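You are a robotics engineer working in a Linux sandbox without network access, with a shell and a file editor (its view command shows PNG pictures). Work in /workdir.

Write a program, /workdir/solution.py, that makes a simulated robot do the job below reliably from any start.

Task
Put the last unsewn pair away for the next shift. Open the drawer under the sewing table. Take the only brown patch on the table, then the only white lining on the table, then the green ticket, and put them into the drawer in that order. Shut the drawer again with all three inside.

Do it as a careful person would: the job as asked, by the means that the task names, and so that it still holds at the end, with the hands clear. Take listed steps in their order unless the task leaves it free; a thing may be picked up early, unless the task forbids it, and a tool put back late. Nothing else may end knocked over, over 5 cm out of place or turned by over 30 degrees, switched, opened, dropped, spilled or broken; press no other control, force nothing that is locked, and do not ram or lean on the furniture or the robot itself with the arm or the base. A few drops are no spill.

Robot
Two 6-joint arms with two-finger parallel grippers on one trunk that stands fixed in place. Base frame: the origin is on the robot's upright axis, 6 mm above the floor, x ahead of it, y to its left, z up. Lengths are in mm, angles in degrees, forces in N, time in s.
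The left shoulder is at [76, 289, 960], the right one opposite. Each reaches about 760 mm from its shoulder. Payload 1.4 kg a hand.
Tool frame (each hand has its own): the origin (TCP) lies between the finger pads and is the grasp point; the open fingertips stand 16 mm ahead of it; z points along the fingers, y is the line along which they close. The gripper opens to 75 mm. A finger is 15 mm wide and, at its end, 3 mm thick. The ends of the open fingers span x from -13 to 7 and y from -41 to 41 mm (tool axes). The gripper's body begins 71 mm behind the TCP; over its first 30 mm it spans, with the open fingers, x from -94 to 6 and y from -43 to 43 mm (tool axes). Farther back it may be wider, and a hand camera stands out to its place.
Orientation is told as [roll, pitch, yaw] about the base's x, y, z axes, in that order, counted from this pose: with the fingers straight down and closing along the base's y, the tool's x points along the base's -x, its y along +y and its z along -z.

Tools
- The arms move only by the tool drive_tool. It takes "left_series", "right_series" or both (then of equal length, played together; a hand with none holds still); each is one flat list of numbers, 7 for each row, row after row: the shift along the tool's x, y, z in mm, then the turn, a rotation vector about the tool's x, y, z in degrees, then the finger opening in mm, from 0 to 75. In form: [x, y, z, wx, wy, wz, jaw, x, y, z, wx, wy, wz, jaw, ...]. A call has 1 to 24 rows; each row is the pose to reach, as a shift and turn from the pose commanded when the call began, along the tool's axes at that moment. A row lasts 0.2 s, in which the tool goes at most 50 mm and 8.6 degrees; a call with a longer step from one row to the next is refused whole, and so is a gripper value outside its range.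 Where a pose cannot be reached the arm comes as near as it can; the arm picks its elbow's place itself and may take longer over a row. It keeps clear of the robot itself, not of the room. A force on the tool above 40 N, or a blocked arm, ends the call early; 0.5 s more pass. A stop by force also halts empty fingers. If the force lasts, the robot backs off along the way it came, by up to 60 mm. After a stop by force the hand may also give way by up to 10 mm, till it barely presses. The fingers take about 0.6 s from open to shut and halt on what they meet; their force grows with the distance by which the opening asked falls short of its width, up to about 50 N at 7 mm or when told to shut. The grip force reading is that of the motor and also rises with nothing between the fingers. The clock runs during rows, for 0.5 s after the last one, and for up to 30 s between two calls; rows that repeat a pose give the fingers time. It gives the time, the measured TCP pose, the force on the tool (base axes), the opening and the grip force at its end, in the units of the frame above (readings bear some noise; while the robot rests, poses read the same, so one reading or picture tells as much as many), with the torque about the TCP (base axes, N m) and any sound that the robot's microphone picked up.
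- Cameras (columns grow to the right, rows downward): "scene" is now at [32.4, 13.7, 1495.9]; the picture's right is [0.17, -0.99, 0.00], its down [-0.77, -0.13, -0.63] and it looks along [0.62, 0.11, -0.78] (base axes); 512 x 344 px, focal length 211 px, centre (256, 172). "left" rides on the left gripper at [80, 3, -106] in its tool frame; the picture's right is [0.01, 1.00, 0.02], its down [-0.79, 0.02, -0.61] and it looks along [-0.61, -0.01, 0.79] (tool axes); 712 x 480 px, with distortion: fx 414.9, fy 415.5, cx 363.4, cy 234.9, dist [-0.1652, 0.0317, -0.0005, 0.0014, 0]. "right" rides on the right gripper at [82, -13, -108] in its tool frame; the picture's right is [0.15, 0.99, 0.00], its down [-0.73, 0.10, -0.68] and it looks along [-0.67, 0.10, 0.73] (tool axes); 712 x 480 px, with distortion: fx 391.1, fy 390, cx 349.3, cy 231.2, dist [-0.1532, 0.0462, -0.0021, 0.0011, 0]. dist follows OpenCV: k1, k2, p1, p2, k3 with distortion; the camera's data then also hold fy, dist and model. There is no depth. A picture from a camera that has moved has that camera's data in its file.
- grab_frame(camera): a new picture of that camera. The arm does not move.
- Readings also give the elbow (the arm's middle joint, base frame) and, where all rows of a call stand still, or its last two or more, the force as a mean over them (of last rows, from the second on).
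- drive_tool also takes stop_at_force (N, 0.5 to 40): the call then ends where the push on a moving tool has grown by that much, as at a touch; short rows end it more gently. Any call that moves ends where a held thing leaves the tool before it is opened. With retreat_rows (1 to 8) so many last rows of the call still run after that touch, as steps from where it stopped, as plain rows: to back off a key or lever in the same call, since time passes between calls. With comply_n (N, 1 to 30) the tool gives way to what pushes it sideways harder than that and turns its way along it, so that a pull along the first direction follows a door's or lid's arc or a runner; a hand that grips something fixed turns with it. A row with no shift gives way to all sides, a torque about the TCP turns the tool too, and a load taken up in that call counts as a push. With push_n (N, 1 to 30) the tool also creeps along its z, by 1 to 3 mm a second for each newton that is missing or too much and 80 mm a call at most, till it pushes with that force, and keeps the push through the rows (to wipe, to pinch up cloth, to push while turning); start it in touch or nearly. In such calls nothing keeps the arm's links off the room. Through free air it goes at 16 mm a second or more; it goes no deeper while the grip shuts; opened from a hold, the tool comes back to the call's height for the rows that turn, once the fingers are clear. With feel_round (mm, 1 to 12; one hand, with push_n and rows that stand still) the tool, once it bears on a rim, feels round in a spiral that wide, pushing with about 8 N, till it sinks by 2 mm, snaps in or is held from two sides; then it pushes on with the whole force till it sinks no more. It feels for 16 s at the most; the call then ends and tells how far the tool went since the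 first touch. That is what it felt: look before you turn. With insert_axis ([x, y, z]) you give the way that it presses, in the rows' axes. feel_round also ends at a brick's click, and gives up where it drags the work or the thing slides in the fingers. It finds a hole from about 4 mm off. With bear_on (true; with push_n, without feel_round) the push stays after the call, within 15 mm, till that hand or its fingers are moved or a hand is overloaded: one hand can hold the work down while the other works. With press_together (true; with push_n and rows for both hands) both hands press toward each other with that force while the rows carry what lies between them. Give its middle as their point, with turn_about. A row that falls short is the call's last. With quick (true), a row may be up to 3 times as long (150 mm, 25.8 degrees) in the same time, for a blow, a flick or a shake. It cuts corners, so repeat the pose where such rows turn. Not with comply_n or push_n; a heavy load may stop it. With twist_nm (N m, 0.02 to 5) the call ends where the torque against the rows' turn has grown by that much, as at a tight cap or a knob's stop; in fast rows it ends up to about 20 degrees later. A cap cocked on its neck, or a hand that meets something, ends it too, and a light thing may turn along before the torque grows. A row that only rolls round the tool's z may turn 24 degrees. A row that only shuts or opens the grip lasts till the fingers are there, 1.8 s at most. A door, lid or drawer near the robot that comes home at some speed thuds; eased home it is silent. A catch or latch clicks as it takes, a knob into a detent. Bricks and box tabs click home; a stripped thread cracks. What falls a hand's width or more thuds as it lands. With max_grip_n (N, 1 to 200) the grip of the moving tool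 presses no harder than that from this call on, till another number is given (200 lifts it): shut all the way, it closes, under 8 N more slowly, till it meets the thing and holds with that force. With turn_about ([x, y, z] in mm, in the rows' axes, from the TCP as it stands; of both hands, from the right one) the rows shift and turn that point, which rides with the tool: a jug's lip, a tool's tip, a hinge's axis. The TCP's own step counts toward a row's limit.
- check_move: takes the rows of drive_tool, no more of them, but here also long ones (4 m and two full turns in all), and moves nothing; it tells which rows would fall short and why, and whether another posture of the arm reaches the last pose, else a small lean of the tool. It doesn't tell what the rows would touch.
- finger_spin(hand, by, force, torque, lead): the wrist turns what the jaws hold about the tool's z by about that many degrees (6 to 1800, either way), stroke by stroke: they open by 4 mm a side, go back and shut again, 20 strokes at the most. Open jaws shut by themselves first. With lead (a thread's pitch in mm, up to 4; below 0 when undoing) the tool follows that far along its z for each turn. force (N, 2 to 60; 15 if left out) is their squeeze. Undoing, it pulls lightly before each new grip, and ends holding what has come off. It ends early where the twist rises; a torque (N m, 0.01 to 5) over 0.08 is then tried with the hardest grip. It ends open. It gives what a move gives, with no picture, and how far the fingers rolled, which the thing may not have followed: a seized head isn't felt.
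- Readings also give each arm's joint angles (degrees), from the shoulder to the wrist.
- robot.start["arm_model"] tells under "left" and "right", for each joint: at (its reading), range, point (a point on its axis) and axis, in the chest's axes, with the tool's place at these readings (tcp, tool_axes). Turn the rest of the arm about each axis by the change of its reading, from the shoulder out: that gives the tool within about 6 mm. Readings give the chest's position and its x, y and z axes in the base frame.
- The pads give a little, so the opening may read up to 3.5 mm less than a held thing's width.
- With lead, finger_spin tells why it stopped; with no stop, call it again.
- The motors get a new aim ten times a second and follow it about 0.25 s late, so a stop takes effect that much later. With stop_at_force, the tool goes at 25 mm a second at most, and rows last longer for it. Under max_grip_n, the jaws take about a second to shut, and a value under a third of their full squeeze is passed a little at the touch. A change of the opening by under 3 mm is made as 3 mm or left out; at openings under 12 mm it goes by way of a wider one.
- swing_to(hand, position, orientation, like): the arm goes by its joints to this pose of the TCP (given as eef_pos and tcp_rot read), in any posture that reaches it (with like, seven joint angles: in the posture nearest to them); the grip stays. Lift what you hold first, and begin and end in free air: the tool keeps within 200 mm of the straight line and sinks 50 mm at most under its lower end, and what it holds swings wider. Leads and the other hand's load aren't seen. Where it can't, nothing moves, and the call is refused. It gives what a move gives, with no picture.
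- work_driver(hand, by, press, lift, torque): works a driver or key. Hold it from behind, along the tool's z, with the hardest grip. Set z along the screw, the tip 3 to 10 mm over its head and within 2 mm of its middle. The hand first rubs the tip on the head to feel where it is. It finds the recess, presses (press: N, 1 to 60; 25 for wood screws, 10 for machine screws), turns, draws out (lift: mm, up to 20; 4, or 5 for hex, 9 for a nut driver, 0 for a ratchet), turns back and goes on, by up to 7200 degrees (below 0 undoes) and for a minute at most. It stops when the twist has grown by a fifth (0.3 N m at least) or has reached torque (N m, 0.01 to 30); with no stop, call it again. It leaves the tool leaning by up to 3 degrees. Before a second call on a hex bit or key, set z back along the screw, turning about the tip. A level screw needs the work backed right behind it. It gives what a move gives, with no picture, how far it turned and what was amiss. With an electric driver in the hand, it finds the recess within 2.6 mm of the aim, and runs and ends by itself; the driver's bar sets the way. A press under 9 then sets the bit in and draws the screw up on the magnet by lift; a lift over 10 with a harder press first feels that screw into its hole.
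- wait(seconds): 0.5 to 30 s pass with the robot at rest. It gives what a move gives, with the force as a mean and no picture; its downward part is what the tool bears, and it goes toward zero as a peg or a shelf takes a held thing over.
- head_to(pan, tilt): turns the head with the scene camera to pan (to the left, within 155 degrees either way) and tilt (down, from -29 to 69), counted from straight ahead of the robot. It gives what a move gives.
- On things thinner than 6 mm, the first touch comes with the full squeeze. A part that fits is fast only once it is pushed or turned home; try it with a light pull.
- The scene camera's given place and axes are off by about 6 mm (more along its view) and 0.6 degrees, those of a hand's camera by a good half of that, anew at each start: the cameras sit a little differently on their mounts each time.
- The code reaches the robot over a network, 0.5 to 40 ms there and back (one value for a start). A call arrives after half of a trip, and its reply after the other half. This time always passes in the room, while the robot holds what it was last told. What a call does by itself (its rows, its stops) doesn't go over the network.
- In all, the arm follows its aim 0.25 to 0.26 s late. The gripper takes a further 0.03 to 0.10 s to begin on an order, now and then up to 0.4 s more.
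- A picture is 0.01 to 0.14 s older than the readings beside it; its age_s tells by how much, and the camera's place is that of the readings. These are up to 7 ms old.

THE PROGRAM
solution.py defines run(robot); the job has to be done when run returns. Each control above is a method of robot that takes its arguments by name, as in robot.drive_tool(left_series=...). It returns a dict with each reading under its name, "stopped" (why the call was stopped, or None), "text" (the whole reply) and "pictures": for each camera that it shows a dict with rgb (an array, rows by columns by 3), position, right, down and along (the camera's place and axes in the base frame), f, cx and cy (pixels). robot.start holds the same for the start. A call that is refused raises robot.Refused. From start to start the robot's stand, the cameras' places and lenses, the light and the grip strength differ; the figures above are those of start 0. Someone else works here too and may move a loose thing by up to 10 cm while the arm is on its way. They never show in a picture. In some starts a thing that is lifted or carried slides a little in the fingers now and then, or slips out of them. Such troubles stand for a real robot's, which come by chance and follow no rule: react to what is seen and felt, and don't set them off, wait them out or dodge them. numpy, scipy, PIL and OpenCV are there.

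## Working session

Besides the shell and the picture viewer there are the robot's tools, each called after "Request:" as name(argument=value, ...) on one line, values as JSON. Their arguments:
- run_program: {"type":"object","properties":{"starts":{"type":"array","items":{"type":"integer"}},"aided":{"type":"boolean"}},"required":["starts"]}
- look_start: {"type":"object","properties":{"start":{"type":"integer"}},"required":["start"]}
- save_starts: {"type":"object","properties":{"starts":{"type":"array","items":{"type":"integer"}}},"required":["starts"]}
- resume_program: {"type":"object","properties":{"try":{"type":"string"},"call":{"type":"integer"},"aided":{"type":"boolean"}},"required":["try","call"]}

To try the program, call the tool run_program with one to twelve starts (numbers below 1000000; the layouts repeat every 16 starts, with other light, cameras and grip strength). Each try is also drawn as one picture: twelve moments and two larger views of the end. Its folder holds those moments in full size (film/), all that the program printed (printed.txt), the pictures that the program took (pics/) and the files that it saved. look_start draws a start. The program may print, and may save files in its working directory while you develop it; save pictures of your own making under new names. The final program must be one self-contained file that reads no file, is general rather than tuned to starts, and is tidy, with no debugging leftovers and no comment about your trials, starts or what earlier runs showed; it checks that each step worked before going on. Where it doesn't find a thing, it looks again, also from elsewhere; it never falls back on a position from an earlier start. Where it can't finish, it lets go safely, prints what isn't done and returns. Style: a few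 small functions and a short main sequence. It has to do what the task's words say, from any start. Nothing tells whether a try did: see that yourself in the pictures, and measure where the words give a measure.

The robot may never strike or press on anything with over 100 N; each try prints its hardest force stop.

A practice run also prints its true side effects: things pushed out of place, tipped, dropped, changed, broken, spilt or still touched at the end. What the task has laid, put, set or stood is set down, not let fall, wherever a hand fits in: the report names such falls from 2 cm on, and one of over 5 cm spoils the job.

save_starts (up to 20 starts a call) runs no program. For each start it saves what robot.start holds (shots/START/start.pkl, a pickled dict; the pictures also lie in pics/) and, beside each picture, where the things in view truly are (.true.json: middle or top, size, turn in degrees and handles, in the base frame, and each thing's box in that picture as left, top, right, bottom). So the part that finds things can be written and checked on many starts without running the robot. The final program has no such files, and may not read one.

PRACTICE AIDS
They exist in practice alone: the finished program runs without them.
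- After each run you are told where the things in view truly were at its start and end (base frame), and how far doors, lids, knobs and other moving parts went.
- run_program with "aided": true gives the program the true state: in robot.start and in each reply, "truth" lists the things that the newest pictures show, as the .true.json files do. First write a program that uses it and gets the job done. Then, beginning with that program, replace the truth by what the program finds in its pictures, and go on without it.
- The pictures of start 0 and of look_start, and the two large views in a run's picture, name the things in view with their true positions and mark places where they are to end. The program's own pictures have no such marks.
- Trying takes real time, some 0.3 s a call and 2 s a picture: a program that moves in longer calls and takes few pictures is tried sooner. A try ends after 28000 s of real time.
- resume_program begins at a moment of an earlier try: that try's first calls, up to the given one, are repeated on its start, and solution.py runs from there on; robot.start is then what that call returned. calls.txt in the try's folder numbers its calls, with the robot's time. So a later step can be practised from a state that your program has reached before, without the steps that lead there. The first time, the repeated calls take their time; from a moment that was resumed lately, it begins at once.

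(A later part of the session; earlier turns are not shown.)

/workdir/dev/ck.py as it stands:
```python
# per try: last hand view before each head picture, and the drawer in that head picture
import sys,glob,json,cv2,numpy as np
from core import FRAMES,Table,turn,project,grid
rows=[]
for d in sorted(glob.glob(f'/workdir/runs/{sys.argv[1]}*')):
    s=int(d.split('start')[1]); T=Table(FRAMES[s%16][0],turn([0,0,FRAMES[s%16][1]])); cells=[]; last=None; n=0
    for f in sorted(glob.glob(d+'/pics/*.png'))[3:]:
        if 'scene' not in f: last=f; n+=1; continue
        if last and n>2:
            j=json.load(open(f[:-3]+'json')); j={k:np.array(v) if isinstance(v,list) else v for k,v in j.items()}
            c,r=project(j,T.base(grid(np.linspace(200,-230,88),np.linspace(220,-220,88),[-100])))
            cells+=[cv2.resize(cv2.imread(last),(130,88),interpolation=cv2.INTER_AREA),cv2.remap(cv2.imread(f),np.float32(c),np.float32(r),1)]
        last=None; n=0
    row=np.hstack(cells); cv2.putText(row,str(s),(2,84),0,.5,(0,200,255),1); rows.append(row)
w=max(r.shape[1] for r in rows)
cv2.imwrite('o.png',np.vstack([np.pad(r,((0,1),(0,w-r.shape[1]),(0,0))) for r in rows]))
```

Request:
run_program(starts=[620,621,622,623,636,637,638,639,631,632,624,626])

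```text
start 620: the program ran to its end; ended at 337 s after 250 calls; force stops 0; side effects: none; picture: runs/023_start620/film.png
truly, at the start (base frame, mm): table drawer middle [409.0, 478.0, 659.0], slid to 0.0 (shut 0.0, open 230.0); brown patch middle [526.0, 380.0, 755.0], its own corners [[448.0, 340.0, 755.0], [580.0, 311.0, 755.0], [604.0, 420.0, 755.0], [472.0, 450.0, 755.0]], 100% lying open; white lining middle [237.0, 393.0, 755.0], its own corners [[167.0, 344.0, 755.0], [298.0, 334.0, 755.0], [301.0, 448.0, 755.0], [175.0, 452.0, 755.0]], 100% lying open; green bundle ticket middle [376.0, 443.0, 755.0], its own corners [[341.0, 440.0, 755.0], [380.0, 406.0, 755.0], [412.0, 446.0, 755.0], [373.0, 480.0, 755.0]], 100% lying open; grey tie strip middle [421.0, 500.0, 756.0], its own corners [[414.0, 442.0, 755.0], [319.0, 563.0, 755.0], [329.0, 573.0, 755.0], [409.0, 455.0, 755.0]], 100% lying open; foot pressure knob middle [697.0, 512.0, 1026.0], turned to 0.0 degrees (shut -180.0, open 180.0)
truly, at the end (base frame, mm): table drawer middle [409.0, 478.0, 659.0], slid to 0.0 (shut 0.0, open 230.0); brown patch middle [421.0, 464.0, 652.0], its own corners [[346.0, 419.0, 659.0], [479.0, 399.0, 654.0], [496.0, 510.0, 647.0], [362.0, 529.0, 647.0]], 100% lying open; drawer under the table top [408.0, 442.0, 647.0], turned -2.0 degrees; white lining middle [441.0, 469.0, 653.0], its own corners [[388.0, 403.0, 662.0], [516.0, 429.0, 655.0], [487.0, 539.0, 647.0], [366.0, 508.0, 649.0]], 100% lying open; green bundle ticket middle [425.0, 475.0, 653.0], its own corners [[390.0, 467.0, 653.0], [434.0, 439.0, 656.0], [459.0, 484.0, 652.0], [416.0, 511.0, 650.0]], 100% lying open
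truly, parts that move: table drawer slides from 0 (shut) to 230 (open) mm: 0 at the start, 0 to 206.6 on the way, 0 at the end; foot pressure knob turns from -180 (shut) to 180 (open) degrees: 0 at the start, 0 to 0 on the way, 0 at the end; foot lifter lever turns from 0 (shut) to 80 (open) degrees: 80 at the start, 80 to 80 on the way, 80 at the end; bobbin slide plate slides from 0 (shut) to 50 (open) mm: 0 at the start, 0 to 0 on the way, 0 at the end; needle bar slides from -1 (shut) to 32 (open) mm: 0 at the start, 0 to 0 on the way, 0 at the end; presser foot slides from 0 (shut) to 12 (open) mm: 12 at the start, 12 to 12 on the way, 12 at the end; main tension knob turns from -180 (shut) to 180 (open) degrees: 0 at the start, 0 to 0 on the way, 0 at the end; feed dog slides from -5 (shut) to 5 (open) mm: 0 at the start, 0 to 0 on the way, 0 at the end
The patch, the lining and the ticket lie in the shut drawer.

start 621: the program ran to its end; ended at 375 s after 259 calls; force stops 0; side effects: none; picture: runs/023_start621/film.png
truly, at the start (base frame, mm): table drawer middle [589.0, -104.0, 668.0], slid to 25.3 (shut 0.0, open 230.0); brown patch middle [457.0, -146.0, 764.0], its own corners [[477.0, -61.0, 764.0], [369.0, -142.0, 764.0], [437.0, -232.0, 764.0], [545.0, -150.0, 765.0]], 100% lying open; white lining middle [656.0, 65.0, 764.0], its own corners [[663.0, 150.0, 764.0], [571.0, 57.0, 764.0], [656.0, -19.0, 764.0], [740.0, 73.0, 764.0]], 100% lying open; green bundle ticket middle [602.0, -73.0, 764.0], its own corners [[623.0, -45.0, 764.0], [572.0, -51.0, 764.0], [582.0, -102.0, 764.0], [633.0, -95.0, 764.0]], 100% lying open; upper tension knob middle [340.0, -337.0, 989.0], turned to -0.0 degrees (shut -180.0,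 open 180.0); main tension knob middle [347.0, -336.0, 873.0], turned to 0.0 degrees (shut -180.0, open 180.0); presser foot middle [436.0, -357.0, 805.0], slid to 12.0 (shut 0.0, open 12.0); bobbin slide plate middle [455.0, -319.0, 765.0], slid to 0.0 (shut 0.0, open 50.0); feed dog middle [428.0, -349.0, 762.0], slid to 0.0 (shut -5.0, open 5.0); white tailor chalk middle [465.0, -85.0, 659.0], turned -132.0 degrees; grey tie strip middle [617.0, -145.0, 766.0], its own corners [[577.0, -101.0, 764.0], [731.0, -108.0, 764.0], [732.0, -121.0, 764.0], [591.0, -106.0, 764.0]], 100% lying open; silver bobbin middle [518.0, -12.0, 661.0], turned -72.0 degrees; silver bobbin middle [545.0, 18.0, 661.0], turned -102.0 degrees; silver bobbin middle [571.0, 47.0, 661.0], turned -132.0 degrees; stitch length dial middle [168.0, -532.0, 904.0], turned to -30.0 degrees (shut -90.0, open 90.0)
truly, at the end (base frame, mm): table drawer middle [607.0, -121.0, 668.0], slid to 0.0 (shut 0.0, open 230.0); brown patch middle [576.0, -109.0, 659.0], its own corners [[589.0, -23.0, 657.0], [489.0, -112.0, 659.0], [561.0, -196.0, 657.0], [663.0, -107.0, 656.0]], 100% lying open; white lining middle [581.0, -95.0, 662.0], its own corners [[587.0, -11.0, 670.0], [497.0, -105.0, 662.0], [582.0, -179.0, 658.0], [665.0, -85.0, 658.0]], 100% lying open; green bundle ticket middle [599.0, -128.0, 662.0], its own corners [[618.0, -98.0, 662.0], [567.0, -108.0, 665.0], [580.0, -158.0, 661.0], [631.0, -148.0, 659.0]], 100% lying open; slower key middle [116.0, -561.0, 978.0], slid to -0.0 (shut 0.0, open 2.0); faster key middle [97.0, -581.0, 978.0], slid to -0.0 (shut 0.0, open 2.0); counter reset key middle [78.0, -602.0, 978.0], slid to -0.0 (shut 0.0, open 2.0); lamp key middle [78.0, -602.0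, 942.0], slid to -0.0 (shut 0.0, open 2.0); winder latch middle [287.0, -519.0, 1026.0], turned to 0.0 degrees (shut 0.0, open 22.0); handwheel middle [140.0, -665.0, 960.0], turned to -0.0 degrees (shut 0.0, open 360.0); gold bobbin middle [302.0, -500.0, 1028.0], turned -132.0 degrees; bobbin winder spindle middle [302.0, -500.0, 1023.0], turned to 0.0 degrees (shut 0.0, open 360.0); upper tension knob middle [340.0, -337.0, 989.0], turned to -0.0 degrees (shut -180.0, open 180.0); black screwdriver middle [137.0, -494.0, 771.0], turned 20.0 degrees; screwdriver cord middle [144.0, -495.0, 766.0]; foot pressure knob middle [446.0, -362.0, 1035.0], turned to 0.0 degrees (shut -180.0, open 180.0)
truly, parts that move: table drawer slides from 0 (shut) to 230 (open) mm: 25.3 at the start, -0 to 208.8 on the way, 0 at the end; upper tension knob turns from -180 (shut) to 180 (open) degrees: -0 at the start, -0 to -0 on the way, -0 at the end; main tension knob turns from -180 (shut) to 180 (open) degrees: 0 at the start, 0 to 0 on the way, 0 at the end; presser foot slides from 0 (shut) to 12 (open) mm: 12 at the start, 12 to 12 on the way, 12 at the end; bobbin slide plate slides from 0 (shut) to 50 (open) mm: 0 at the start, 0 to 0 on the way, 0 at the end; feed dog slides from -5 (shut) to 5 (open) mm: 0 at the start, 0 to 0 on the way, 0 at the end; stitch length dial turns from -90 (shut) to 90 (open) degrees: -30 at the start, -30 to -30 on the way, -30 at the end; reverse lever turns from 0 (shut) to 25 (open) degrees: -0 at the start, -0 to -0 on the way, -0 at the end
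The patch, the lining and the ticket lie in the shut drawer.

start 622: the program ran to its end; ended at 361 s after 251 calls; force stops 0; side effects: none; picture: runs/023_start622/film.png
truly, at the start (base frame, mm): table drawer middle [603.0, -137.0, 668.0], slid to 43.0 (shut 0.0, open 230.0); brown patch middle [555.0, -258.0, 764.0], its own corners [[510.0, -182.0, 764.0], [488.0, -316.0, 764.0], [599.0, -334.0, 764.0], [621.0, -200.0, 764.0]], 100% lying open; white lining middle [552.0, 32.0, 764.0], its own corners [[499.0, 98.0, 764.0], [497.0, -33.0, 764.0], [610.0, -29.0, 764.0], [607.0, 97.0, 764.0]], 100% lying open; green bundle ticket middle [609.0, -105.0, 764.0], its own corners [[604.0, -70.0, 764.0], [572.0, -110.0, 764.0], [614.0, -140.0, 764.0], [646.0, -99.0, 764.0]], 100% lying open; silver bobbin middle [486.0, -40.0, 661.0], turned -89.0 degrees; silver bobbin middle [488.0, -120.0, 661.0], turned -29.0 degrees; white tailor chalk middle [500.0, -209.0, 659.0], turned -89.0 degrees; silver bobbin middle [487.0, -80.0, 661.0], turned -59.0 degrees; gold bobbin middle [531.0, -39.0, 661.0], turned -89.0 degrees; thread take-up lever middle [626.0, -436.0, 996.0], turned to 0.0 degrees (shut -2.0, open 58.0); gold bobbin middle [533.0, -119.0, 661.0], turned -49.0 degrees; upper tension knob middle [602.0, -477.0, 988.0], turned to -0.0 degrees (shut -180.0, open 180.0); gold bobbin middle [532.0, -79.0, 661.0], turned -69.0 degrees
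truly, at the end (base frame, mm): table drawer middle [646.0, -136.0, 668.0], slid to 0.0 (shut 0.0, open 230.0); brown patch middle [639.0, -136.0, 660.0], its own corners [[589.0, -65.0, 666.0], [578.0, -200.0, 665.0], [690.0, -208.0, 656.0], [700.0, -73.0, 656.0]], 100% lying open; white lining middle [620.0, -130.0, 663.0], its own corners [[568.0, -64.0, 672.0], [565.0, -195.0, 667.0], [678.0, -191.0, 658.0], [675.0, -66.0, 657.0]], 100% lying open; green bundle ticket middle [613.0, -154.0, 665.0], its own corners [[606.0, -119.0, 665.0], [577.0, -162.0, 671.0], [621.0, -188.0, 665.0], [650.0, -145.0, 661.0]], 100% lying open
truly, parts that move: table drawer slides from 0 (shut) to 230 (open) mm: 43 at the start, -0 to 175.1 on the way, 0 at the end; thread take-up lever turns from -2 (shut) to 58 (open) degrees: 0 at the start, 0 to 0 on the way, 0 at the end; upper tension knob turns from -180 (shut) to 180 (open) degrees: -0 at the start, -0 to -0 on the way, -0 at the end; bobbin slide plate slides from 0 (shut) to 50 (open) mm: 0 at the start, 0 to 0 on the way, 0 at the end; foot pressure knob turns from -180 (shut) to 180 (open) degrees: 0 at the start, 0 to 0 on the way, 0 at the end; main tension knob turns from -180 (shut) to 180 (open) degrees: 0 at the start, 0 to 0 on the way, 0 at the end; needle bar slides from -1 (shut) to 32 (open) mm: 0 at the start, 0 to 0 on the way, 0 at the end; presser foot slides from 0 (shut) to 12 (open) mm: 12 at the start, 12 to 12 on the way, 12 at the end
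The patch, the lining and the ticket lie in the shut drawer.

start 623: the program ran to its end; ended at 350 s after 248 calls; force stops 0; side effects: none; picture: runs/023_start623/film.png
truly, at the start (base frame, mm): table drawer middle [616.0, -157.0, 663.0], slid to 41.0 (shut 0.0, open 230.0); brown patch middle [558.0, -275.0, 760.0], its own corners [[519.0, -196.0, 760.0], [488.0, -328.0, 760.0], [597.0, -354.0, 760.0], [628.0, -222.0, 760.0]], 100% lying open; white lining middle [575.0, 15.0, 759.0], its own corners [[527.0, 85.0, 759.0], [516.0, -46.0, 759.0], [629.0, -50.0, 759.0], [635.0, 75.0, 759.0]], 100% lying open; green bundle ticket middle [623.0, -126.0, 759.0], its own corners [[621.0, -90.0, 759.0], [586.0, -129.0, 759.0], [626.0, -161.0, 759.0], [661.0, -123.0, 759.0]], 100% lying open; silver bobbin middle [507.0, -52.0, 656.0], turned -92.0 degrees; silver bobbin middle [503.0, -132.0, 656.0], turned -32.0 degrees; silver bobbin middle [505.0, -92.0, 656.0], turned -62.0 degrees; white tailor chalk middle [509.0, -222.0, 654.0], turned -92.0 degrees; thread take-up lever middle [617.0, -458.0, 991.0], turned to 0.0 degrees (shut -2.0, open 58.0); gold bobbin middle [552.0, -54.0, 656.0], turned -92.0 degrees; gold bobbin middle [548.0, -134.0, 656.0], turned -52.0 degrees; upper tension knob middle [590.0, -496.0, 984.0], turned to -0.0 degrees (shut -180.0, open 180.0)
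truly, at the end (base frame, mm): table drawer middle [657.0, -159.0, 663.0], slid to 0.0 (shut 0.0, open 230.0); brown patch middle [638.0, -166.0, 656.0], its own corners [[599.0, -88.0, 663.0], [569.0, -219.0, 659.0], [678.0, -244.0, 652.0], [708.0, -112.0, 652.0]], 100% lying open; drawer under the table top [621.0, -157.0, 651.0], turned -92.0 degrees; green bundle ticket middle [619.0, -172.0, 661.0], its own corners [[615.0, -137.0, 662.0], [582.0, -176.0, 666.0], [622.0, -207.0, 661.0], [656.0, -168.0, 657.0]], 100% lying open
truly, parts that move: table drawer slides from 0 (shut) to 230 (open) mm: 41 at the start, -0 to 180 on the way, 0 at the end; thread take-up lever turns from -2 (shut) to 58 (open) degrees: 0 at the start, 0 to 0 on the way, 0 at the end; upper tension knob turns from -180 (shut) to 180 (open) degrees: -0 at the start, -0 to -0 on the way, -0 at the end; bobbin slide plate slides from 0 (shut) to 50 (open) mm: 0 at the start, 0 to 0 on the way, 0 at the end; feed dog slides from -5 (shut) to 5 (open) mm: 0 at the start, 0 to 0 on the way, 0 at the end; foot pressure knob turns from -180 (shut) to 180 (open) degrees: 0 at the start, 0 to 0 on the way, 0 at the end; main tension knob turns from -180 (shut) to 180 (open) degrees: 0 at the start, 0 to 0 on the way, 0 at the end; needle bar slides from -1 (shut) to 32 (open) mm: 0 at the start, 0 to 0 on the way, 0 at the end
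The patch, the lining and the ticket lie in the shut drawer.

start 636: the program ran to its end; ended at 341 s after 251 calls; force stops 0; side effects: none; picture: runs/023_start636/film.png
truly, at the start (base frame, mm): table drawer middle [409.0, 478.0, 659.0], slid to 0.0 (shut 0.0, open 230.0); brown patch middle [526.0, 380.0, 755.0], its own corners [[448.0, 340.0, 755.0], [580.0, 311.0, 755.0], [604.0, 420.0, 755.0], [472.0, 450.0, 755.0]], 100% lying open; white lining middle [237.0, 393.0, 755.0], its own corners [[167.0, 344.0, 755.0], [298.0, 334.0, 755.0], [301.0, 448.0, 755.0], [175.0, 452.0, 755.0]], 100% lying open; green bundle ticket middle [376.0, 443.0, 755.0], its own corners [[341.0, 440.0, 755.0], [380.0, 406.0, 755.0], [412.0, 446.0, 755.0], [373.0, 480.0, 755.0]], 100% lying open; grey tie strip middle [421.0, 500.0, 756.0], its own corners [[414.0, 442.0, 755.0], [319.0, 563.0, 755.0], [329.0, 573.0, 755.0], [409.0, 455.0, 755.0]], 100% lying open; foot pressure knob middle [697.0, 512.0, 1026.0], turned to 0.0 degrees (shut -180.0, open 180.0); needle bar middle [700.0, 490.0, 831.0], slid to 0.0 (shut -1.0, open 32.0); bobbin slide plate middle [659.0, 491.0, 756.0], slid to 0.0 (shut 0.0, open 50.0)
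truly, at the end (base frame, mm): table drawer middle [409.0, 478.0, 659.0], slid to 0.0 (shut 0.0, open 230.0); brown patch middle [416.0, 455.0, 652.0], its own corners [[341.0, 410.0, 660.0], [475.0, 390.0, 654.0], [490.0, 501.0, 648.0], [356.0, 520.0, 647.0]], 100% lying open; drawer under the table top [408.0, 442.0, 647.0], turned -2.0 degrees; white lining middle [439.0, 454.0, 654.0], its own corners [[369.0, 406.0, 662.0], [500.0, 394.0, 655.0], [503.0, 508.0, 648.0], [378.0, 513.0, 648.0]], 100% lying open; green bundle ticket middle [422.0, 467.0, 654.0], its own corners [[387.0, 461.0, 654.0], [429.0, 430.0, 657.0], [457.0, 473.0, 653.0], [415.0, 504.0, 650.0]], 100% lying open
truly, parts that move: table drawer slides from 0 (shut) to 230 (open) mm: 0 at the start, 0 to 200.8 on the way, 0 at the end; foot pressure knob turns from -180 (shut) to 180 (open) degrees: 0 at the start, 0 to 0 on the way, 0 at the end; needle bar slides from -1 (shut) to 32 (open) mm: 0 at the start, 0 to 0 on the way, 0 at the end; bobbin slide plate slides from 0 (shut) to 50 (open) mm: 0 at the start, 0 to 0 on the way, 0 at the end; presser foot slides from 0 (shut) to 12 (open) mm: 12 at the start, 12 to 12 on the way, 12 at the end; main tension knob turns from -180 (shut) to 180 (open) degrees: 0 at the start, 0 to 0 on the way, 0 at the end; foot lifter lever turns from 0 (shut) to 80 (open) degrees: 80 at the start, 80 to 80 on the way, 80 at the end; thread take-up lever turns from -2 (shut) to 58 (open) degrees: 0 at the start, 0 to 0 on the way, 0 at the end
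The patch, the lining and the ticket lie in the shut drawer.

start 637: the program ran to its end; ended at 372 s after 249 calls; force stops 0; side effects: none; picture: runs/023_start637/film.png
truly, at the start (base frame, mm): table drawer middle [589.0, -104.0, 668.0], slid to 25.3 (shut 0.0, open 230.0); brown patch middle [457.0, -146.0, 764.0], its own corners [[477.0, -61.0, 764.0], [369.0, -142.0, 764.0], [437.0, -232.0, 764.0], [545.0, -151.0, 765.0]], 100% lying open; white lining middle [656.0, 65.0, 764.0], its own corners [[664.0, 149.0, 764.0], [571.0, 56.0, 764.0], [656.0, -20.0, 764.0], [740.0, 73.0, 764.0]], 100% lying open; green bundle ticket middle [602.0, -74.0, 764.0], its own corners [[623.0, -45.0, 764.0], [572.0, -52.0, 764.0], [582.0, -102.0, 764.0], [633.0, -95.0, 764.0]], 100% lying open; main tension knob middle [347.0, -336.0, 873.0], turned to 0.0 degrees (shut -180.0, open 180.0); presser foot middle [436.0, -358.0, 805.0], slid to 12.0 (shut 0.0, open 12.0); bobbin slide plate middle [455.0, -320.0, 765.0], slid to 0.0 (shut 0.0, open 50.0); feed dog middle [427.0, -349.0, 762.0], slid to 0.0 (shut -5.0, open 5.0); white tailor chalk middle [465.0, -85.0, 659.0], turned -132.0 degrees; silver bobbin middle [518.0, -12.0, 661.0], turned -72.0 degrees; grey tie strip middle [617.0, -145.0, 766.0], its own corners [[577.0, -102.0, 764.0], [731.0, -108.0, 764.0], [732.0, -122.0, 764.0], [591.0, -106.0, 764.0]], 100% lying open; silver bobbin middle [545.0, 17.0, 661.0], turned -102.0 degrees; silver bobbin middle [571.0, 47.0, 661.0], turned -132.0 degrees
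truly, at the end (base frame, mm): table drawer middle [607.0, -121.0, 668.0], slid to 0.0 (shut 0.0, open 230.0); brown patch middle [575.0, -119.0, 659.0], its own corners [[606.0, -37.0, 657.0], [489.0, -103.0, 665.0], [544.0, -201.0, 657.0], [662.0, -134.0, 656.0]], 100% lying open; drawer under the table top [581.0, -97.0, 656.0], turned -132.0 degrees; white lining middle [579.0, -116.0, 661.0], its own corners [[595.0, -34.0, 668.0], [495.0, -116.0, 666.0], [571.0, -200.0, 658.0], [664.0, -116.0, 657.0]], 100% lying open; green bundle ticket middle [582.0, -131.0, 661.0], its own corners [[605.0, -104.0, 662.0], [553.0, -106.0, 663.0], [559.0, -158.0, 659.0], [610.0, -155.0, 659.0]], 100% lying open; faster key middle [97.0, -581.0, 978.0], slid to -0.0 (shut 0.0, open 2.0); counter reset key middle [78.0, -602.0, 978.0], slid to -0.0 (shut 0.0, open 2.0); lamp key middle [78.0, -602.0, 942.0], slid to -0.0 (shut 0.0, open 2.0); winder latch middle [287.0, -519.0, 1026.0], turned to 0.0 degrees (shut 0.0, open 22.0); handwheel middle [140.0, -665.0, 960.0], turned to -0.0 degrees (shut 0.0, open 360.0); gold bobbin middle [301.0, -500.0, 1028.0], turned -132.0 degrees; upper tension knob middle [339.0, -337.0, 989.0], turned to -0.0 degrees (shut -180.0, open 180.0); screwdriver cord middle [144.0, -495.0, 766.0]; foot pressure knob middle [445.0, -362.0, 1035.0], turned to 0.0 degrees (shut -180.0, open 180.0); main tension knob middle [347.0, -336.0, 873.0], turned to 0.0 degrees (shut -180.0, open 180.0)
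truly, parts that move: table drawer slides from 0 (shut) to 230 (open) mm: 25.3 at the start, -0 to 211.8 on the way, 0 at the end; main tension knob turns from -180 (shut) to 180 (open) degrees: 0 at the start, 0 to 0 on the way, 0 at the end; presser foot slides from 0 (shut) to 12 (open) mm: 12 at the start, 12 to 12 on the way, 12 at the end; bobbin slide plate slides from 0 (shut) to 50 (open) mm: 0 at the start, 0 to 0 on the way, 0 at the end; feed dog slides from -5 (shut) to 5 (open) mm: 0 at the start, 0 to 0 on the way, 0 at the end; upper tension knob turns from -180 (shut) to 180 (open) degrees: -0 at the start, -0 to -0 on the way, -0 at the end; foot pressure knob turns from -180 (shut) to 180 (open) degrees: 0 at the start, 0 to 0 on the way, 0 at the end; winder latch turns from 0 (shut) to 22 (open) degrees: 0 at the start, 0 to 0 on the way, 0 at the end
The patch, the lining and the ticket lie in the shut drawer.

start 638: the program ran to its end; ended at 428 s after 302 calls; force stops 0; side effects: none; picture: runs/023_start638/film.png
truly, at the start (base frame, mm): table drawer middle [603.0, -137.0, 668.0], slid to 43.0 (shut 0.0, open 230.0); brown patch middle [555.0, -258.0, 764.0], its own corners [[510.0, -182.0, 764.0], [488.0, -316.0, 764.0], [599.0, -334.0, 764.0], [621.0, -200.0, 764.0]], 100% lying open; white lining middle [552.0, 32.0, 764.0], its own corners [[499.0, 98.0, 764.0], [497.0, -33.0, 764.0], [610.0, -29.0, 764.0], [607.0, 97.0, 764.0]], 100% lying open; green bundle ticket middle [609.0, -105.0, 764.0], its own corners [[604.0, -70.0, 764.0], [572.0, -110.0, 764.0], [614.0, -140.0, 764.0], [646.0, -99.0, 764.0]], 100% lying open; silver bobbin middle [488.0, -120.0, 661.0], turned -29.0 degrees; silver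 bobbin middle [486.0, -40.0, 661.0], turned -89.0 degrees; white tailor chalk middle [500.0, -209.0, 659.0], turned -89.0 degrees; silver bobbin middle [487.0, -80.0, 661.0], turned -59.0 degrees; gold bobbin middle [533.0, -119.0, 661.0], turned -49.0 degrees; gold bobbin middle [531.0, -39.0, 661.0], turned -89.0 degrees; thread take-up lever middle [626.0, -436.0, 996.0], turned to 0.0 degrees (shut -2.0, open 58.0); gold bobbin middle [532.0, -79.0, 661.0], turned -69.0 degrees; upper tension knob middle [602.0, -477.0, 988.0], turned to -0.0 degrees (shut -180.0, open 180.0)
truly, at the end (base frame, mm): table drawer middle [646.0, -136.0, 668.0], slid to -0.0 (shut 0.0, open 230.0); brown patch middle [625.0, -148.0, 661.0], its own corners [[572.0, -78.0, 669.0], [566.0, -213.0, 663.0], [678.0, -217.0, 657.0], [683.0, -82.0, 656.0]], 100% lying open; white lining middle [627.0, -148.0, 662.0], its own corners [[581.0, -77.0, 669.0], [566.0, -207.0, 664.0], [679.0, -214.0, 658.0], [688.0, -89.0, 657.0]], 100% lying open; green bundle ticket middle [631.0, -150.0, 663.0], its own corners [[621.0, -116.0, 664.0], [595.0, -160.0, 667.0], [640.0, -184.0, 663.0], [667.0, -140.0, 660.0]], 100% lying open
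truly, parts that move: table drawer slides from 0 (shut) to 230 (open) mm: 43 at the start, -0 to 195.7 on the way, -0 at the end; thread take-up lever turns from -2 (shut) to 58 (open) degrees: 0 at the start, 0 to 0 on the way, 0 at the end; upper tension knob turns from -180 (shut) to 180 (open) degrees: -0 at the start, -0 to -0 on the way, -0 at the end; main tension knob turns from -180 (shut) to 180 (open) degrees: 0 at the start, 0 to 0 on the way, 0 at the end; needle bar slides from -1 (shut) to 32 (open) mm: 0 at the start, 0 to 0 on the way, 0 at the end; bobbin slide plate slides from 0 (shut) to 50 (open) mm: 0 at the start, 0 to 0 on the way, 0 at the end; presser foot slides from 0 (shut) to 12 (open) mm: 12 at the start, 12 to 12 on the way, 12 at the end; feed dog slides from -5 (shut) to 5 (open) mm: 0 at the start, 0 to 0 on the way, 0 at the end
The patch, the lining and the ticket lie in the shut drawer.

start 639: the program ran to its end; ended at 351 s after 252 calls; force stops 0; side effects: none; picture: runs/023_start639/film.png
truly, at the start (base frame, mm): table drawer middle [616.0, -157.0, 663.0], slid to 41.0 (shut 0.0, open 230.0); brown patch middle [558.0, -275.0, 760.0], its own corners [[519.0, -196.0, 760.0], [488.0, -328.0, 760.0], [597.0, -354.0, 760.0], [628.0, -222.0, 760.0]], 100% lying open; white lining middle [575.0, 15.0, 759.0], its own corners [[527.0, 85.0, 759.0], [516.0, -46.0, 759.0], [629.0, -50.0, 759.0], [635.0, 75.0, 759.0]], 100% lying open; green bundle ticket middle [623.0, -126.0, 759.0], its own corners [[621.0, -90.0, 759.0], [586.0, -129.0, 759.0], [626.0, -161.0, 759.0], [661.0, -123.0, 759.0]], 100% lying open; thread take-up lever middle [617.0, -458.0, 991.0], turned to 0.0 degrees (shut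 -2.0, open 58.0); upper tension knob middle [590.0, -497.0, 984.0], turned to -0.0 degrees (shut -180.0, open 180.0); white tailor chalk middle [509.0, -222.0, 654.0], turned -92.0 degrees; silver bobbin middle [503.0, -132.0, 656.0], turned -32.0 degrees; silver bobbin middle [505.0, -92.0, 656.0], turned -62.0 degrees; main tension knob middle [595.0, -491.0, 868.0], turned to 0.0 degrees (shut -180.0, open 180.0); silver bobbin middle [507.0, -52.0, 656.0], turned -92.0 degrees; grey tie strip middle [680.0, -171.0, 761.0], its own corners [[622.0, -163.0, 760.0], [744.0, -70.0, 759.0], [753.0, -80.0, 759.0], [635.0, -158.0, 759.0]], 100% lying open; gold bobbin middle [552.0, -54.0, 656.0], turned -92.0 degrees; needle bar middle [665.0, -450.0, 835.0], slid to 0.0 (shut -1.0, open 32.0)
truly, at the end (base frame, mm): table drawer middle [657.0, -159.0, 663.0], slid to 0.0 (shut 0.0, open 230.0); brown patch middle [647.0, -176.0, 655.0], its own corners [[613.0, -95.0, 657.0], [575.0, -224.0, 658.0], [682.0, -256.0, 652.0], [720.0, -126.0, 652.0]], 100% lying open; white lining middle [640.0, -175.0, 657.0], its own corners [[576.0, -121.0, 666.0], [599.0, -250.0, 660.0], [709.0, -223.0, 653.0], [681.0, -101.0, 653.0]], 100% lying open; green bundle ticket middle [647.0, -181.0, 658.0], its own corners [[646.0, -146.0, 658.0], [609.0, -182.0, 662.0], [648.0, -216.0, 658.0], [684.0, -180.0, 654.0]], 100% lying open
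truly, parts that move: table drawer slides from 0 (shut) to 230 (open) mm: 41 at the start, -0 to 203.6 on the way, 0 at the end; thread take-up lever turns from -2 (shut) to 58 (open) degrees: 0 at the start, 0 to 0 on the way, 0 at the end; upper tension knob turns from -180 (shut) to 180 (open) degrees: -0 at the start, -0 to -0 on the way, -0 at the end; main tension knob turns from -180 (shut) to 180 (open) degrees: 0 at the start, 0 to 0 on the way, 0 at the end; needle bar slides from -1 (shut) to 32 (open) mm: 0 at the start, 0 to 0 on the way, 0 at the end; bobbin slide plate slides from 0 (shut) to 50 (open) mm: 0 at the start, 0 to 0 on the way, 0 at the end; presser foot slides from 0 (shut) to 12 (open) mm: 12 at the start, 12 to 12 on the way, 12 at the end; feed dog slides from -5 (shut) to 5 (open) mm: 0 at the start, 0 to 0 on the way, 0 at the end
The patch, the lining and the ticket lie in the shut drawer.

start 631: the program ran to its end; ended at 398 s after 272 calls; force stops 1, the hardest at 40 N; side effects: none; picture: runs/023_start631/film.png
truly, at the start (base frame, mm): table drawer middle [708.0, -6.0, 673.0], slid to 0.0 (shut 0.0, open 230.0); brown patch middle [728.0, -158.0, 770.0], its own corners [[643.0, -134.0, 770.0], [720.0, -245.0, 770.0], [812.0, -181.0, 770.0], [735.0, -70.0, 770.0]], 100% lying open; white lining middle [524.0, 49.0, 769.0], its own corners [[440.0, 60.0, 769.0], [529.0, -37.0, 769.0], [608.0, 46.0, 769.0], [519.0, 134.0, 769.0]], 100% lying open; green bundle ticket middle [660.0, -10.0, 769.0], its own corners [[632.0, 12.0, 769.0], [637.0, -39.0, 769.0], [688.0, -32.0, 769.0], [683.0, 20.0, 769.0]], 100% lying open
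truly, at the end (base frame, mm): table drawer middle [708.0, -6.0, 673.0], slid to 0.0 (shut 0.0, open 230.0); white lining middle [714.0, -31.0, 667.0], its own corners [[631.0, -13.0, 674.0], [712.0, -116.0, 670.0], [797.0, -41.0, 663.0], [715.0, 54.0, 662.0]], 100% lying open; green bundle ticket middle [712.0, -39.0, 669.0], its own corners [[684.0, -17.0, 669.0], [689.0, -68.0, 674.0], [740.0, -60.0, 669.0], [735.0, -9.0, 665.0]], 100% lying open
truly, parts that move: table drawer slides from 0 (shut) to 230 (open) mm: 0 at the start, 0 to 202.7 on the way, 0 at the end; bobbin slide plate slides from 0 (shut) to 50 (open) mm: 0 at the start, 0 to 0 on the way, 0 at the end; presser foot slides from 0 (shut) to 12 (open) mm: 12 at the start, 12 to 12 on the way, 12 at the end; main tension knob turns from -180 (shut) to 180 (open) degrees: 0 at the start, 0 to 0 on the way, 0 at the end; foot lifter lever turns from 0 (shut) to 80 (open) degrees: 80 at the start, 80 to 80 on the way, 80 at the end; needle bar slides from -1 (shut) to 32 (open) mm: 0 at the start, 0 to 0 on the way, 0 at the end; foot pressure knob turns from -180 (shut) to 180 (open) degrees: 0 at the start, 0 to 0 on the way, 0 at the end; feed dog slides from -5 (shut) to 5 (open) mm: 0 at the start, 0 to 0 on the way, 0 at the end
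The patch, the lining and the ticket lie in the shut drawer.

start 632: the program ran to its end; ended at 360 s after 249 calls; force stops 0; side effects: none; picture: runs/023_start632/film.png
truly, at the start (base frame, mm): table drawer middle [636.0, -51.0, 668.0], slid to 0.0 (shut 0.0, open 230.0); brown patch middle [541.0, -170.0, 765.0], its own corners [[499.0, -92.0, 765.0], [472.0, -225.0, 765.0], [582.0, -247.0, 765.0], [609.0, -114.0, 765.0]], 100% lying open; white lining middle [549.0, 120.0, 764.0], its own corners [[498.0, 189.0, 764.0], [491.0, 57.0, 764.0], [605.0, 57.0, 764.0], [606.0, 183.0, 764.0]], 100% lying open; green bundle ticket middle [601.0, -19.0, 764.0], its own corners [[597.0, 17.0, 764.0], [563.0, -23.0, 764.0], [604.0, -54.0, 764.0], [638.0, -15.0, 764.0]], 100% lying open; upper tension knob middle [580.0, -390.0, 989.0], turned to -0.0 degrees (shut -180.0, open 180.0); main tension knob middle [585.0, -385.0, 874.0], turned to 0.0 degrees (shut -180.0, open 180.0); needle bar middle [654.0, -341.0, 840.0], slid to 0.0 (shut -1.0, open 32.0); bobbin slide plate middle [654.0, -301.0, 765.0], slid to 0.0 (shut 0.0, open 50.0); foot pressure knob middle [676.0, -338.0, 1036.0], turned to 0.0 degrees (shut -180.0, open 180.0); presser foot middle [666.0, -341.0, 805.0], slid to 12.0 (shut 0.0, open 12.0); grey tie strip middle [659.0, -62.0, 766.0], its own corners [[601.0, -56.0, 765.0], [719.0, 41.0, 765.0], [729.0, 32.0, 765.0], [614.0, -51.0, 765.0]], 100% lying open; foot lifter lever middle [733.0, -349.0, 879.0], turned to 80.0 degrees (shut 0.0, open 80.0)
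truly, at the end (base frame, mm): table drawer middle [636.0, -51.0, 668.0], slid to -0.0 (shut 0.0, open 230.0); brown patch middle [629.0, -49.0, 661.0], its own corners [[583.0, 25.0, 666.0], [565.0, -109.0, 665.0], [676.0, -124.0, 657.0], [693.0, 11.0, 657.0]], 100% lying open; white lining middle [628.0, -60.0, 662.0], its own corners [[584.0, 12.0, 667.0], [566.0, -118.0, 667.0], [679.0, -127.0, 658.0], [690.0, -2.0, 658.0]], 100% lying open; green bundle ticket middle [606.0, -69.0, 665.0], its own corners [[596.0, -35.0, 665.0], [571.0, -80.0, 672.0], [616.0, -104.0, 665.0], [642.0, -59.0, 661.0]], 100% lying open
truly, parts that move: table drawer slides from 0 (shut) to 230 (open) mm: 0 at the start, 0 to 177 on the way, -0 at the end; upper tension knob turns from -180 (shut) to 180 (open) degrees: -0 at the start, -0 to -0 on the way, -0 at the end; main tension knob turns from -180 (shut) to 180 (open) degrees: 0 at the start, 0 to 0 on the way, 0 at the end; needle bar slides from -1 (shut) to 32 (open) mm: 0 at the start, 0 to 0 on the way, 0 at the end; bobbin slide plate slides from 0 (shut) to 50 (open) mm: 0 at the start, 0 to 0 on the way, 0 at the end; foot pressure knob turns from -180 (shut) to 180 (open) degrees: 0 at the start, 0 to 0 on the way, 0 at the end; presser foot slides from 0 (shut) to 12 (open) mm: 12 at the start, 12 to 12 on the way, 12 at the end; foot lifter lever turns from 0 (shut) to 80 (open) degrees: 80 at the start, 80 to 80 on the way, 80 at the end
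The patch, the lining and the ticket lie in the shut drawer.

start 624: the program ran to its end; ended at 364 s after 257 calls; force stops 0; side effects: none; picture: runs/023_start624/film.png
truly, at the start (base frame, mm): table drawer middle [726.0, -92.0, 659.0], slid to 0.0 (shut 0.0, open 230.0); brown patch middle [639.0, -218.0, 755.0], its own corners [[592.0, -144.0, 755.0], [575.0, -278.0, 755.0], [687.0, -292.0, 755.0], [704.0, -157.0, 755.0]], 100% lying open; white lining middle [626.0, 72.0, 755.0], its own corners [[570.0, 136.0, 755.0], [573.0, 5.0, 755.0], [686.0, 13.0, 755.0], [678.0, 139.0, 755.0]], 100% lying open; green bundle ticket middle [688.0, -63.0, 755.0], its own corners [[682.0, -28.0, 755.0], [651.0, -69.0, 755.0], [694.0, -98.0, 755.0], [725.0, -56.0, 755.0]], 100% lying open; upper tension knob middle [695.0, -435.0, 979.0], turned to -0.0 degrees (shut -180.0, open 180.0)
truly, at the end (base frame, mm): table drawer middle [726.0, -92.0, 659.0], slid to 0.0 (shut 0.0, open 230.0); brown patch middle [698.0, -106.0, 652.0], its own corners [[646.0, -36.0, 661.0], [639.0, -171.0, 652.0], [751.0, -176.0, 647.0], [757.0, -41.0, 647.0]], 100% lying open; white lining middle [708.0, -113.0, 653.0], its own corners [[652.0, -50.0, 661.0], [656.0, -181.0, 658.0], [769.0, -171.0, 648.0], [759.0, -46.0, 648.0]], 100% lying open; green bundle ticket middle [707.0, -114.0, 653.0], its own corners [[698.0, -80.0, 653.0], [670.0, -123.0, 655.0], [715.0, -149.0, 652.0], [743.0, -106.0, 650.0]], 100% lying open
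truly, parts that move: table drawer slides from 0 (shut) to 230 (open) mm: 0 at the start, 0 to 202.4 on the way, 0 at the end; upper tension knob turns from -180 (shut) to 180 (open) degrees: -0 at the start, -0 to -0 on the way, -0 at the end; main tension knob turns from -180 (shut) to 180 (open) degrees: 0 at the start, 0 to 0 on the way, 0 at the end; foot pressure knob turns from -180 (shut) to 180 (open) degrees: 0 at the start, 0 to 0 on the way, 0 at the end; needle bar slides from -1 (shut) to 32 (open) mm: 0 at the start, 0 to 0 on the way, 0 at the end; stitch length dial turns from -90 (shut) to 90 (open) degrees: -30 at the start, -30 to -30 on the way, -30 at the end; presser foot slides from 0 (shut) to 12 (open) mm: 12 at the start, 12 to 12 on the way, 12 at the end; reverse lever turns from 0 (shut) to 25 (open) degrees: -0 at the start, -0 to -0 on the way, -0 at the end
The patch, the lining and the ticket lie in the shut drawer.

start 626: the program ran to its end; ended at 375 s after 262 calls; force stops 0; side effects: none; picture: runs/023_start626/film.png
truly, at the start (base frame, mm): table drawer middle [656.0, 17.0, 661.0], slid to 40.1 (shut 0.0, open 230.0); brown patch middle [704.0, -106.0, 758.0], its own corners [[619.0, -82.0, 758.0], [696.0, -193.0, 758.0], [789.0, -129.0, 758.0], [711.0, -18.0, 758.0]], 100% lying open; white lining middle [501.0, 102.0, 757.0], its own corners [[416.0, 113.0, 757.0], [506.0, 16.0, 757.0], [585.0, 98.0, 757.0], [496.0, 186.0, 757.0]], 100% lying open; green bundle ticket middle [637.0, 43.0, 757.0], its own corners [[609.0, 65.0, 757.0], [614.0, 13.0, 757.0], [665.0, 21.0, 757.0], [660.0, 72.0, 757.0]], 100% lying open; silver bobbin middle [505.0, 6.0, 654.0], turned -45.0 degrees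; silver bobbin middle [533.0, -22.0, 654.0], turned -15.0 degrees; gold bobbin middle [565.0, 10.0, 654.0], turned -25.0 degrees; silver bobbin middle [562.0, -50.0, 654.0], turned 15.0 degrees; gold bobbin middle [593.0, -18.0, 654.0], turned -5.0 degrees
truly, at the end (base frame, mm): table drawer middle [684.0, 46.0, 661.0], slid to 0.0 (shut 0.0, open 230.0); brown patch middle [648.0, 31.0, 655.0], its own corners [[572.0, 75.0, 661.0], [618.0, -51.0, 657.0], [723.0, -13.0, 656.0], [677.0, 114.0, 650.0]], 100% lying open; white lining middle [657.0, -4.0, 657.0], its own corners [[574.0, 12.0, 666.0], [657.0, -89.0, 656.0], [741.0, -12.0, 655.0], [656.0, 81.0, 652.0]], 100% lying open; green bundle ticket middle [661.0, 16.0, 658.0], its own corners [[627.0, 24.0, 659.0], [654.0, -20.0, 662.0], [696.0, 9.0, 657.0], [669.0, 53.0, 654.0]], 100% lying open
truly, parts that move: table drawer slides from 0 (shut) to 230 (open) mm: 40.1 at the start, -0 to 212.2 on the way, 0 at the end; main tension knob turns from -180 (shut) to 180 (open) degrees: 0 at the start, 0 to 0 on the way, 0 at the end; bobbin slide plate slides from 0 (shut) to 50 (open) mm: 0 at the start, 0 to 0 on the way, 0 at the end; foot lifter lever turns from 0 (shut) to 80 (open) degrees: 80 at the start, 80 to 80 on the way, 80 at the end; foot pressure knob turns from -180 (shut) to 180 (open) degrees: 0 at the start, 0 to 0 on the way, 0 at the end; needle bar slides from -1 (shut) to 32 (open) mm: 0 at the start, 0 to 0 on the way, 0 at the end; presser foot slides from 0 (shut) to 12 (open) mm: 12 at the start, 12 to 12 on the way, 12 at the end; feed dog slides from -5 (shut) to 5 (open) mm: 0 at the start, 0 to 0 on the way, 0 at the end
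The patch, the lining and the ticket lie in the shut drawer.
```

```bash
cd /workdir/dev; python3 ck.py 023; cd ..; ls runs/023_start631; grep -n -i -E "stop|force|thud|click" runs/023_start631/calls.txt | cut -c1-200 | head -20; head -5 runs/023_start631/calls.txt | cut -c1-250
```

```text
calls.txt
film
film.png
pics
printed.txt
solution.py
1 0.5 s check_move
2 2.6 s drive_tool
3 3.5 s check_move
4 7.6 s drive_tool
5 9.7 s drive_tool
```

View /workdir/dev/o.png

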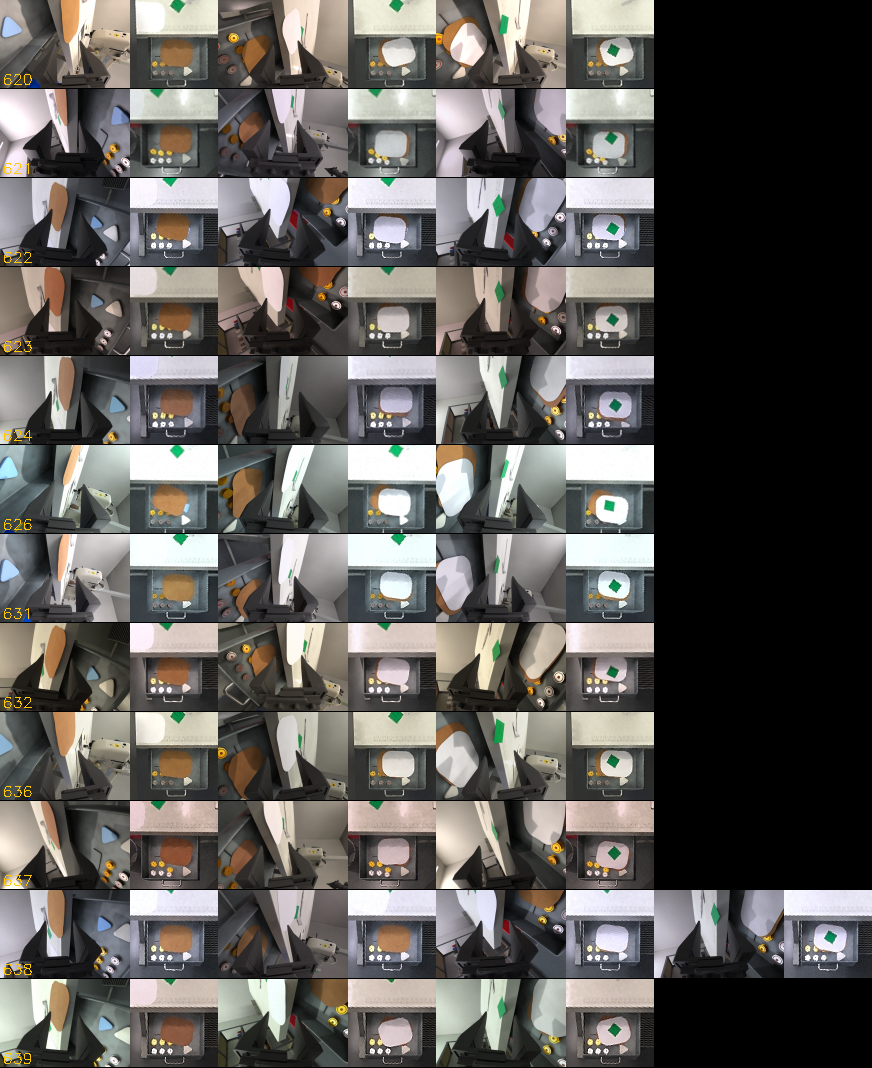

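```bash
cd /workdir; cat runs/023_start631/printed.txt; cat runs/023_start638/printed.txt; awk '{printf "%s:%s:%s ", $1,$2,substr($4,1,5)}' runs/023_start631/calls.txt | sed 's/[0-9]*:[0-9.]*:check //g'; echo; ls runs/023_start631/pics | grep png | tr '\n' ' '; echo; ls runs/023_start638/pics | grep png | tr '\n' ' '
```

```text
The patch, the lining and the ticket lie in the shut drawer.
The patch, the lining and the ticket lie in the shut drawer.
2:2.6:drive 4:7.6:drive 5:9.7:drive 7:12.4:drive 9:15.8:drive 10:17.1:head_ 11:17.1:grab_ 12:21.3:head_ 13:21.3:grab_ 15:30.0:drive 16:32.7:drive 17:32.7:grab_ 18:35.6:drive 19:36.4:drive 20:36.4:grab_ 21:38.9:drive 22:39.6:drive 23:40.3:drive 24:41.4:drive 25:42.8:drive 27:47.8:drive 28:51.1:drive 29:51.1:grab_ 31:56.3:drive 32:59.0:drive 33:59.1:grab_ 34:61.6:drive 35:62.3:drive 36:62.3:grab_ 37:64.4:drive 38:65.1:drive 39:66.2:drive 40:70.3:drive 41:71.6:drive 42:72.7:drive 43:73.8:drive 44:75.1:drive 46:80.0:drive 47:81.3:drive 48:81.3:grab_ 49:81.4:grab_ 51:88.5:drive 52:91.5:drive 53:91.5:grab_ 54:93.0:drive 55:93.7:drive 56:94.4:drive 57:95.2:drive 58:95.9:drive 59:96.7:drive 60:97.4:drive 61:98.1:drive 62:98.1:grab_ 63:100.1:drive 64:100.1:grab_ 65:102.1:drive 66:102.1:grab_ 67:104.8:drive 68:104.8:grab_ 69:106.6:drive 70:106.7:grab_ 71:108.6:drive 72:110.1:drive 73:110.1:grab_ 75:116.3:drive 76:118.8:drive 77:118.9:grab_ 78:120.7:drive 79:121.8:drive 80:121.8:grab_ 81:123.4:drive 82:124.1:drive 83:124.1:grab_ 84:126.1:drive 85:126.8:drive 86:127.5:drive 87:128.2:drive 88:128.9:drive 89:129.7:drive 90:130.4:drive 91:131.1:drive 92:131.8:drive 93:134.0:drive 94:134.7:drive 95:136.0:drive 96:137.1:drive 97:139.1:drive 98:141.6:drive 99:142.3:drive 100:143.0:drive 101:144.2:drive 102:145.7:drive 103:147.6:drive 105:152.4:drive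 106:155.0:drive 107:155.0:grab_ 108:155.2:grab_ 110:163.2:drive 111:166.5:drive 112:166.5:grab_ 114:172.8:drive 115:172.8:grab_ 116:176.7:drive 117:177.4:drive 118:178.1:drive 119:178.8:drive 120:179.6:drive 121:180.3:drive 122:181.0:drive 123:181.7:drive 124:182.4:drive 125:183.1:drive 126:183.9:drive 127:183.9:grab_ 128:187.2:drive 129:187.3:grab_ 130:191.3:drive 131:191.3:grab_ 132:194.6:drive 133:194.6:grab_ 134:198.5:drive 135:198.5:grab_ 136:202.1:drive 137:203.6:drive 138:203.6:grab_ 140:211.6:drive 141:215.7:drive 142:217.3:drive 144:222.2:drive 145:225.2:drive 146:225.2:grab_ 147:226.6:drive 148:227.5:drive 149:228.2:drive 150:228.2:grab_ 151:229.5:drive 152:229.5:grab_ 153:231.2:drive 154:231.9:drive 155:232.6:drive 156:233.4:drive 157:234.1:drive 158:234.8:drive 159:235.5:drive 160:236.2:drive 161:236.9:drive 162:238.6:drive 163:239.3:drive 164:240.6:drive 165:241.7:drive 166:245.4:drive 167:248.0:drive 168:248.7:drive 169:249.5:drive 170:251.5:drive 171:253.0:drive 172:254.9:drive 174:259.8:drive 175:262.4:drive 176:262.4:grab_ 177:262.5:grab_ 179:268.2:drive 180:272.5:drive 181:274.1:drive 182:274.1:grab_ 183:275.4:drive 184:276.1:drive 185:276.8:drive 186:277.5:drive 187:278.3:drive 188:279.0:drive 189:279.8:drive 190:280.5:drive 191:281.2:drive 192:281.9:drive 193:282.6:drive 194:282.6:grab_ 195:284.5:drive 196:284.5:grab_ 197:286.1:drive 198:286.1:grab_ 199:288.0:drive 200:288.1:grab_ 201:290.2:drive 202:290.2:grab_ 203:292.1:drive 204:292.1:grab_ 205:294.0:drive 206:294.0:grab_ 207:295.9:drive 208:297.4:drive 209:297.4:grab_ 211:303.6:drive 212:307.8:drive 213:309.7:drive 215:315.0:drive 216:317.7:drive 217:317.7:grab_ 218:319.1:drive 219:320.2:drive 220:320.9:drive 221:321.0:grab_ 222:322.6:drive 223:322.6:grab_ 224:324.8:drive 225:325.5:drive 226:326.2:drive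 227:326.9:drive 228:327.7:drive 229:328.4:drive 230:329.1:drive 231:329.8:drive 232:330.5:drive 233:332.8:drive 234:333.5:drive 235:335.0:drive 236:336.1:drive 237:337.8:drive 238:340.2:drive 239:341.0:drive 240:341.7:drive 241:342.8:drive 242:344.3:drive 243:346.3:drive 245:351.1:drive 246:353.6:drive 247:353.6:grab_ 249:358.7:drive 250:359.8:drive 251:359.8:grab_ 252:362.4:drive 253:363.1:drive 254:363.1:grab_ 255:365.4:drive 256:366.1:drive 257:367.2:drive 258:371.0:drive 259:373.1:drive 260:375.2:drive 261:377.3:drive 262:379.4:drive 263:381.6:drive 264:383.7:drive 265:385.8:drive 266:386.7:drive 267:387.8:drive 268:389.1:drive 270:394.1:drive 271:397.5:drive 272:397.5:grab_ 
000_left.png 000_right.png 000_scene.png 013_scene.png 015_scene.png 020_right.png 024_right.png 035_scene.png 040_right.png 044_right.png 059_scene.png 060_scene.png 065_right.png 075_right.png 078_right.png 080_right.png 082_right.png 085_right.png 088_right.png 093_right.png 096_right.png 100_right.png 127_scene.png 128_scene.png 133_left.png 136_left.png 149_left.png 152_left.png 154_left.png 156_left.png 159_left.png 162_left.png 172_right.png 176_right.png 178_right.png 204_scene.png 205_scene.png 210_left.png 223_left.png 225_left.png 227_left.png 229_left.png 231_left.png 234_left.png 236_left.png 239_left.png 248_right.png 252_right.png 254_right.png 280_scene.png 284_right.png 287_right.png 307_scene.png 
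000_left.png 000_right.png 000_scene.png 013_scene.png 015_scene.png 020_right.png 024_right.png 040_scene.png 041_scene.png 046_right.png 059_right.png 061_right.png 063_right.png 065_right.png 068_right.png 071_right.png 077_right.png 080_right.png 082_right.png 111_scene.png 112_scene.png 117_left.png 121_left.png 131_left.png 133_left.png 136_left.png 139_left.png 144_left.png 149_left.png 152_left.png 171_scene.png 175_right.png 179_right.png 191_right.png 193_right.png 195_right.png 198_right.png 203_right.png 207_right.png 210_right.png 237_scene.png 238_scene.png 242_right.png 255_right.png 257_right.png 259_right.png 261_right.png 263_right.png 265_right.png 267_right.png 269_right.png 273_right.png 277_right.png 280_right.png 283_right.png 309_scene.png 314_left.png 317_left.png 339_scene.png 
```

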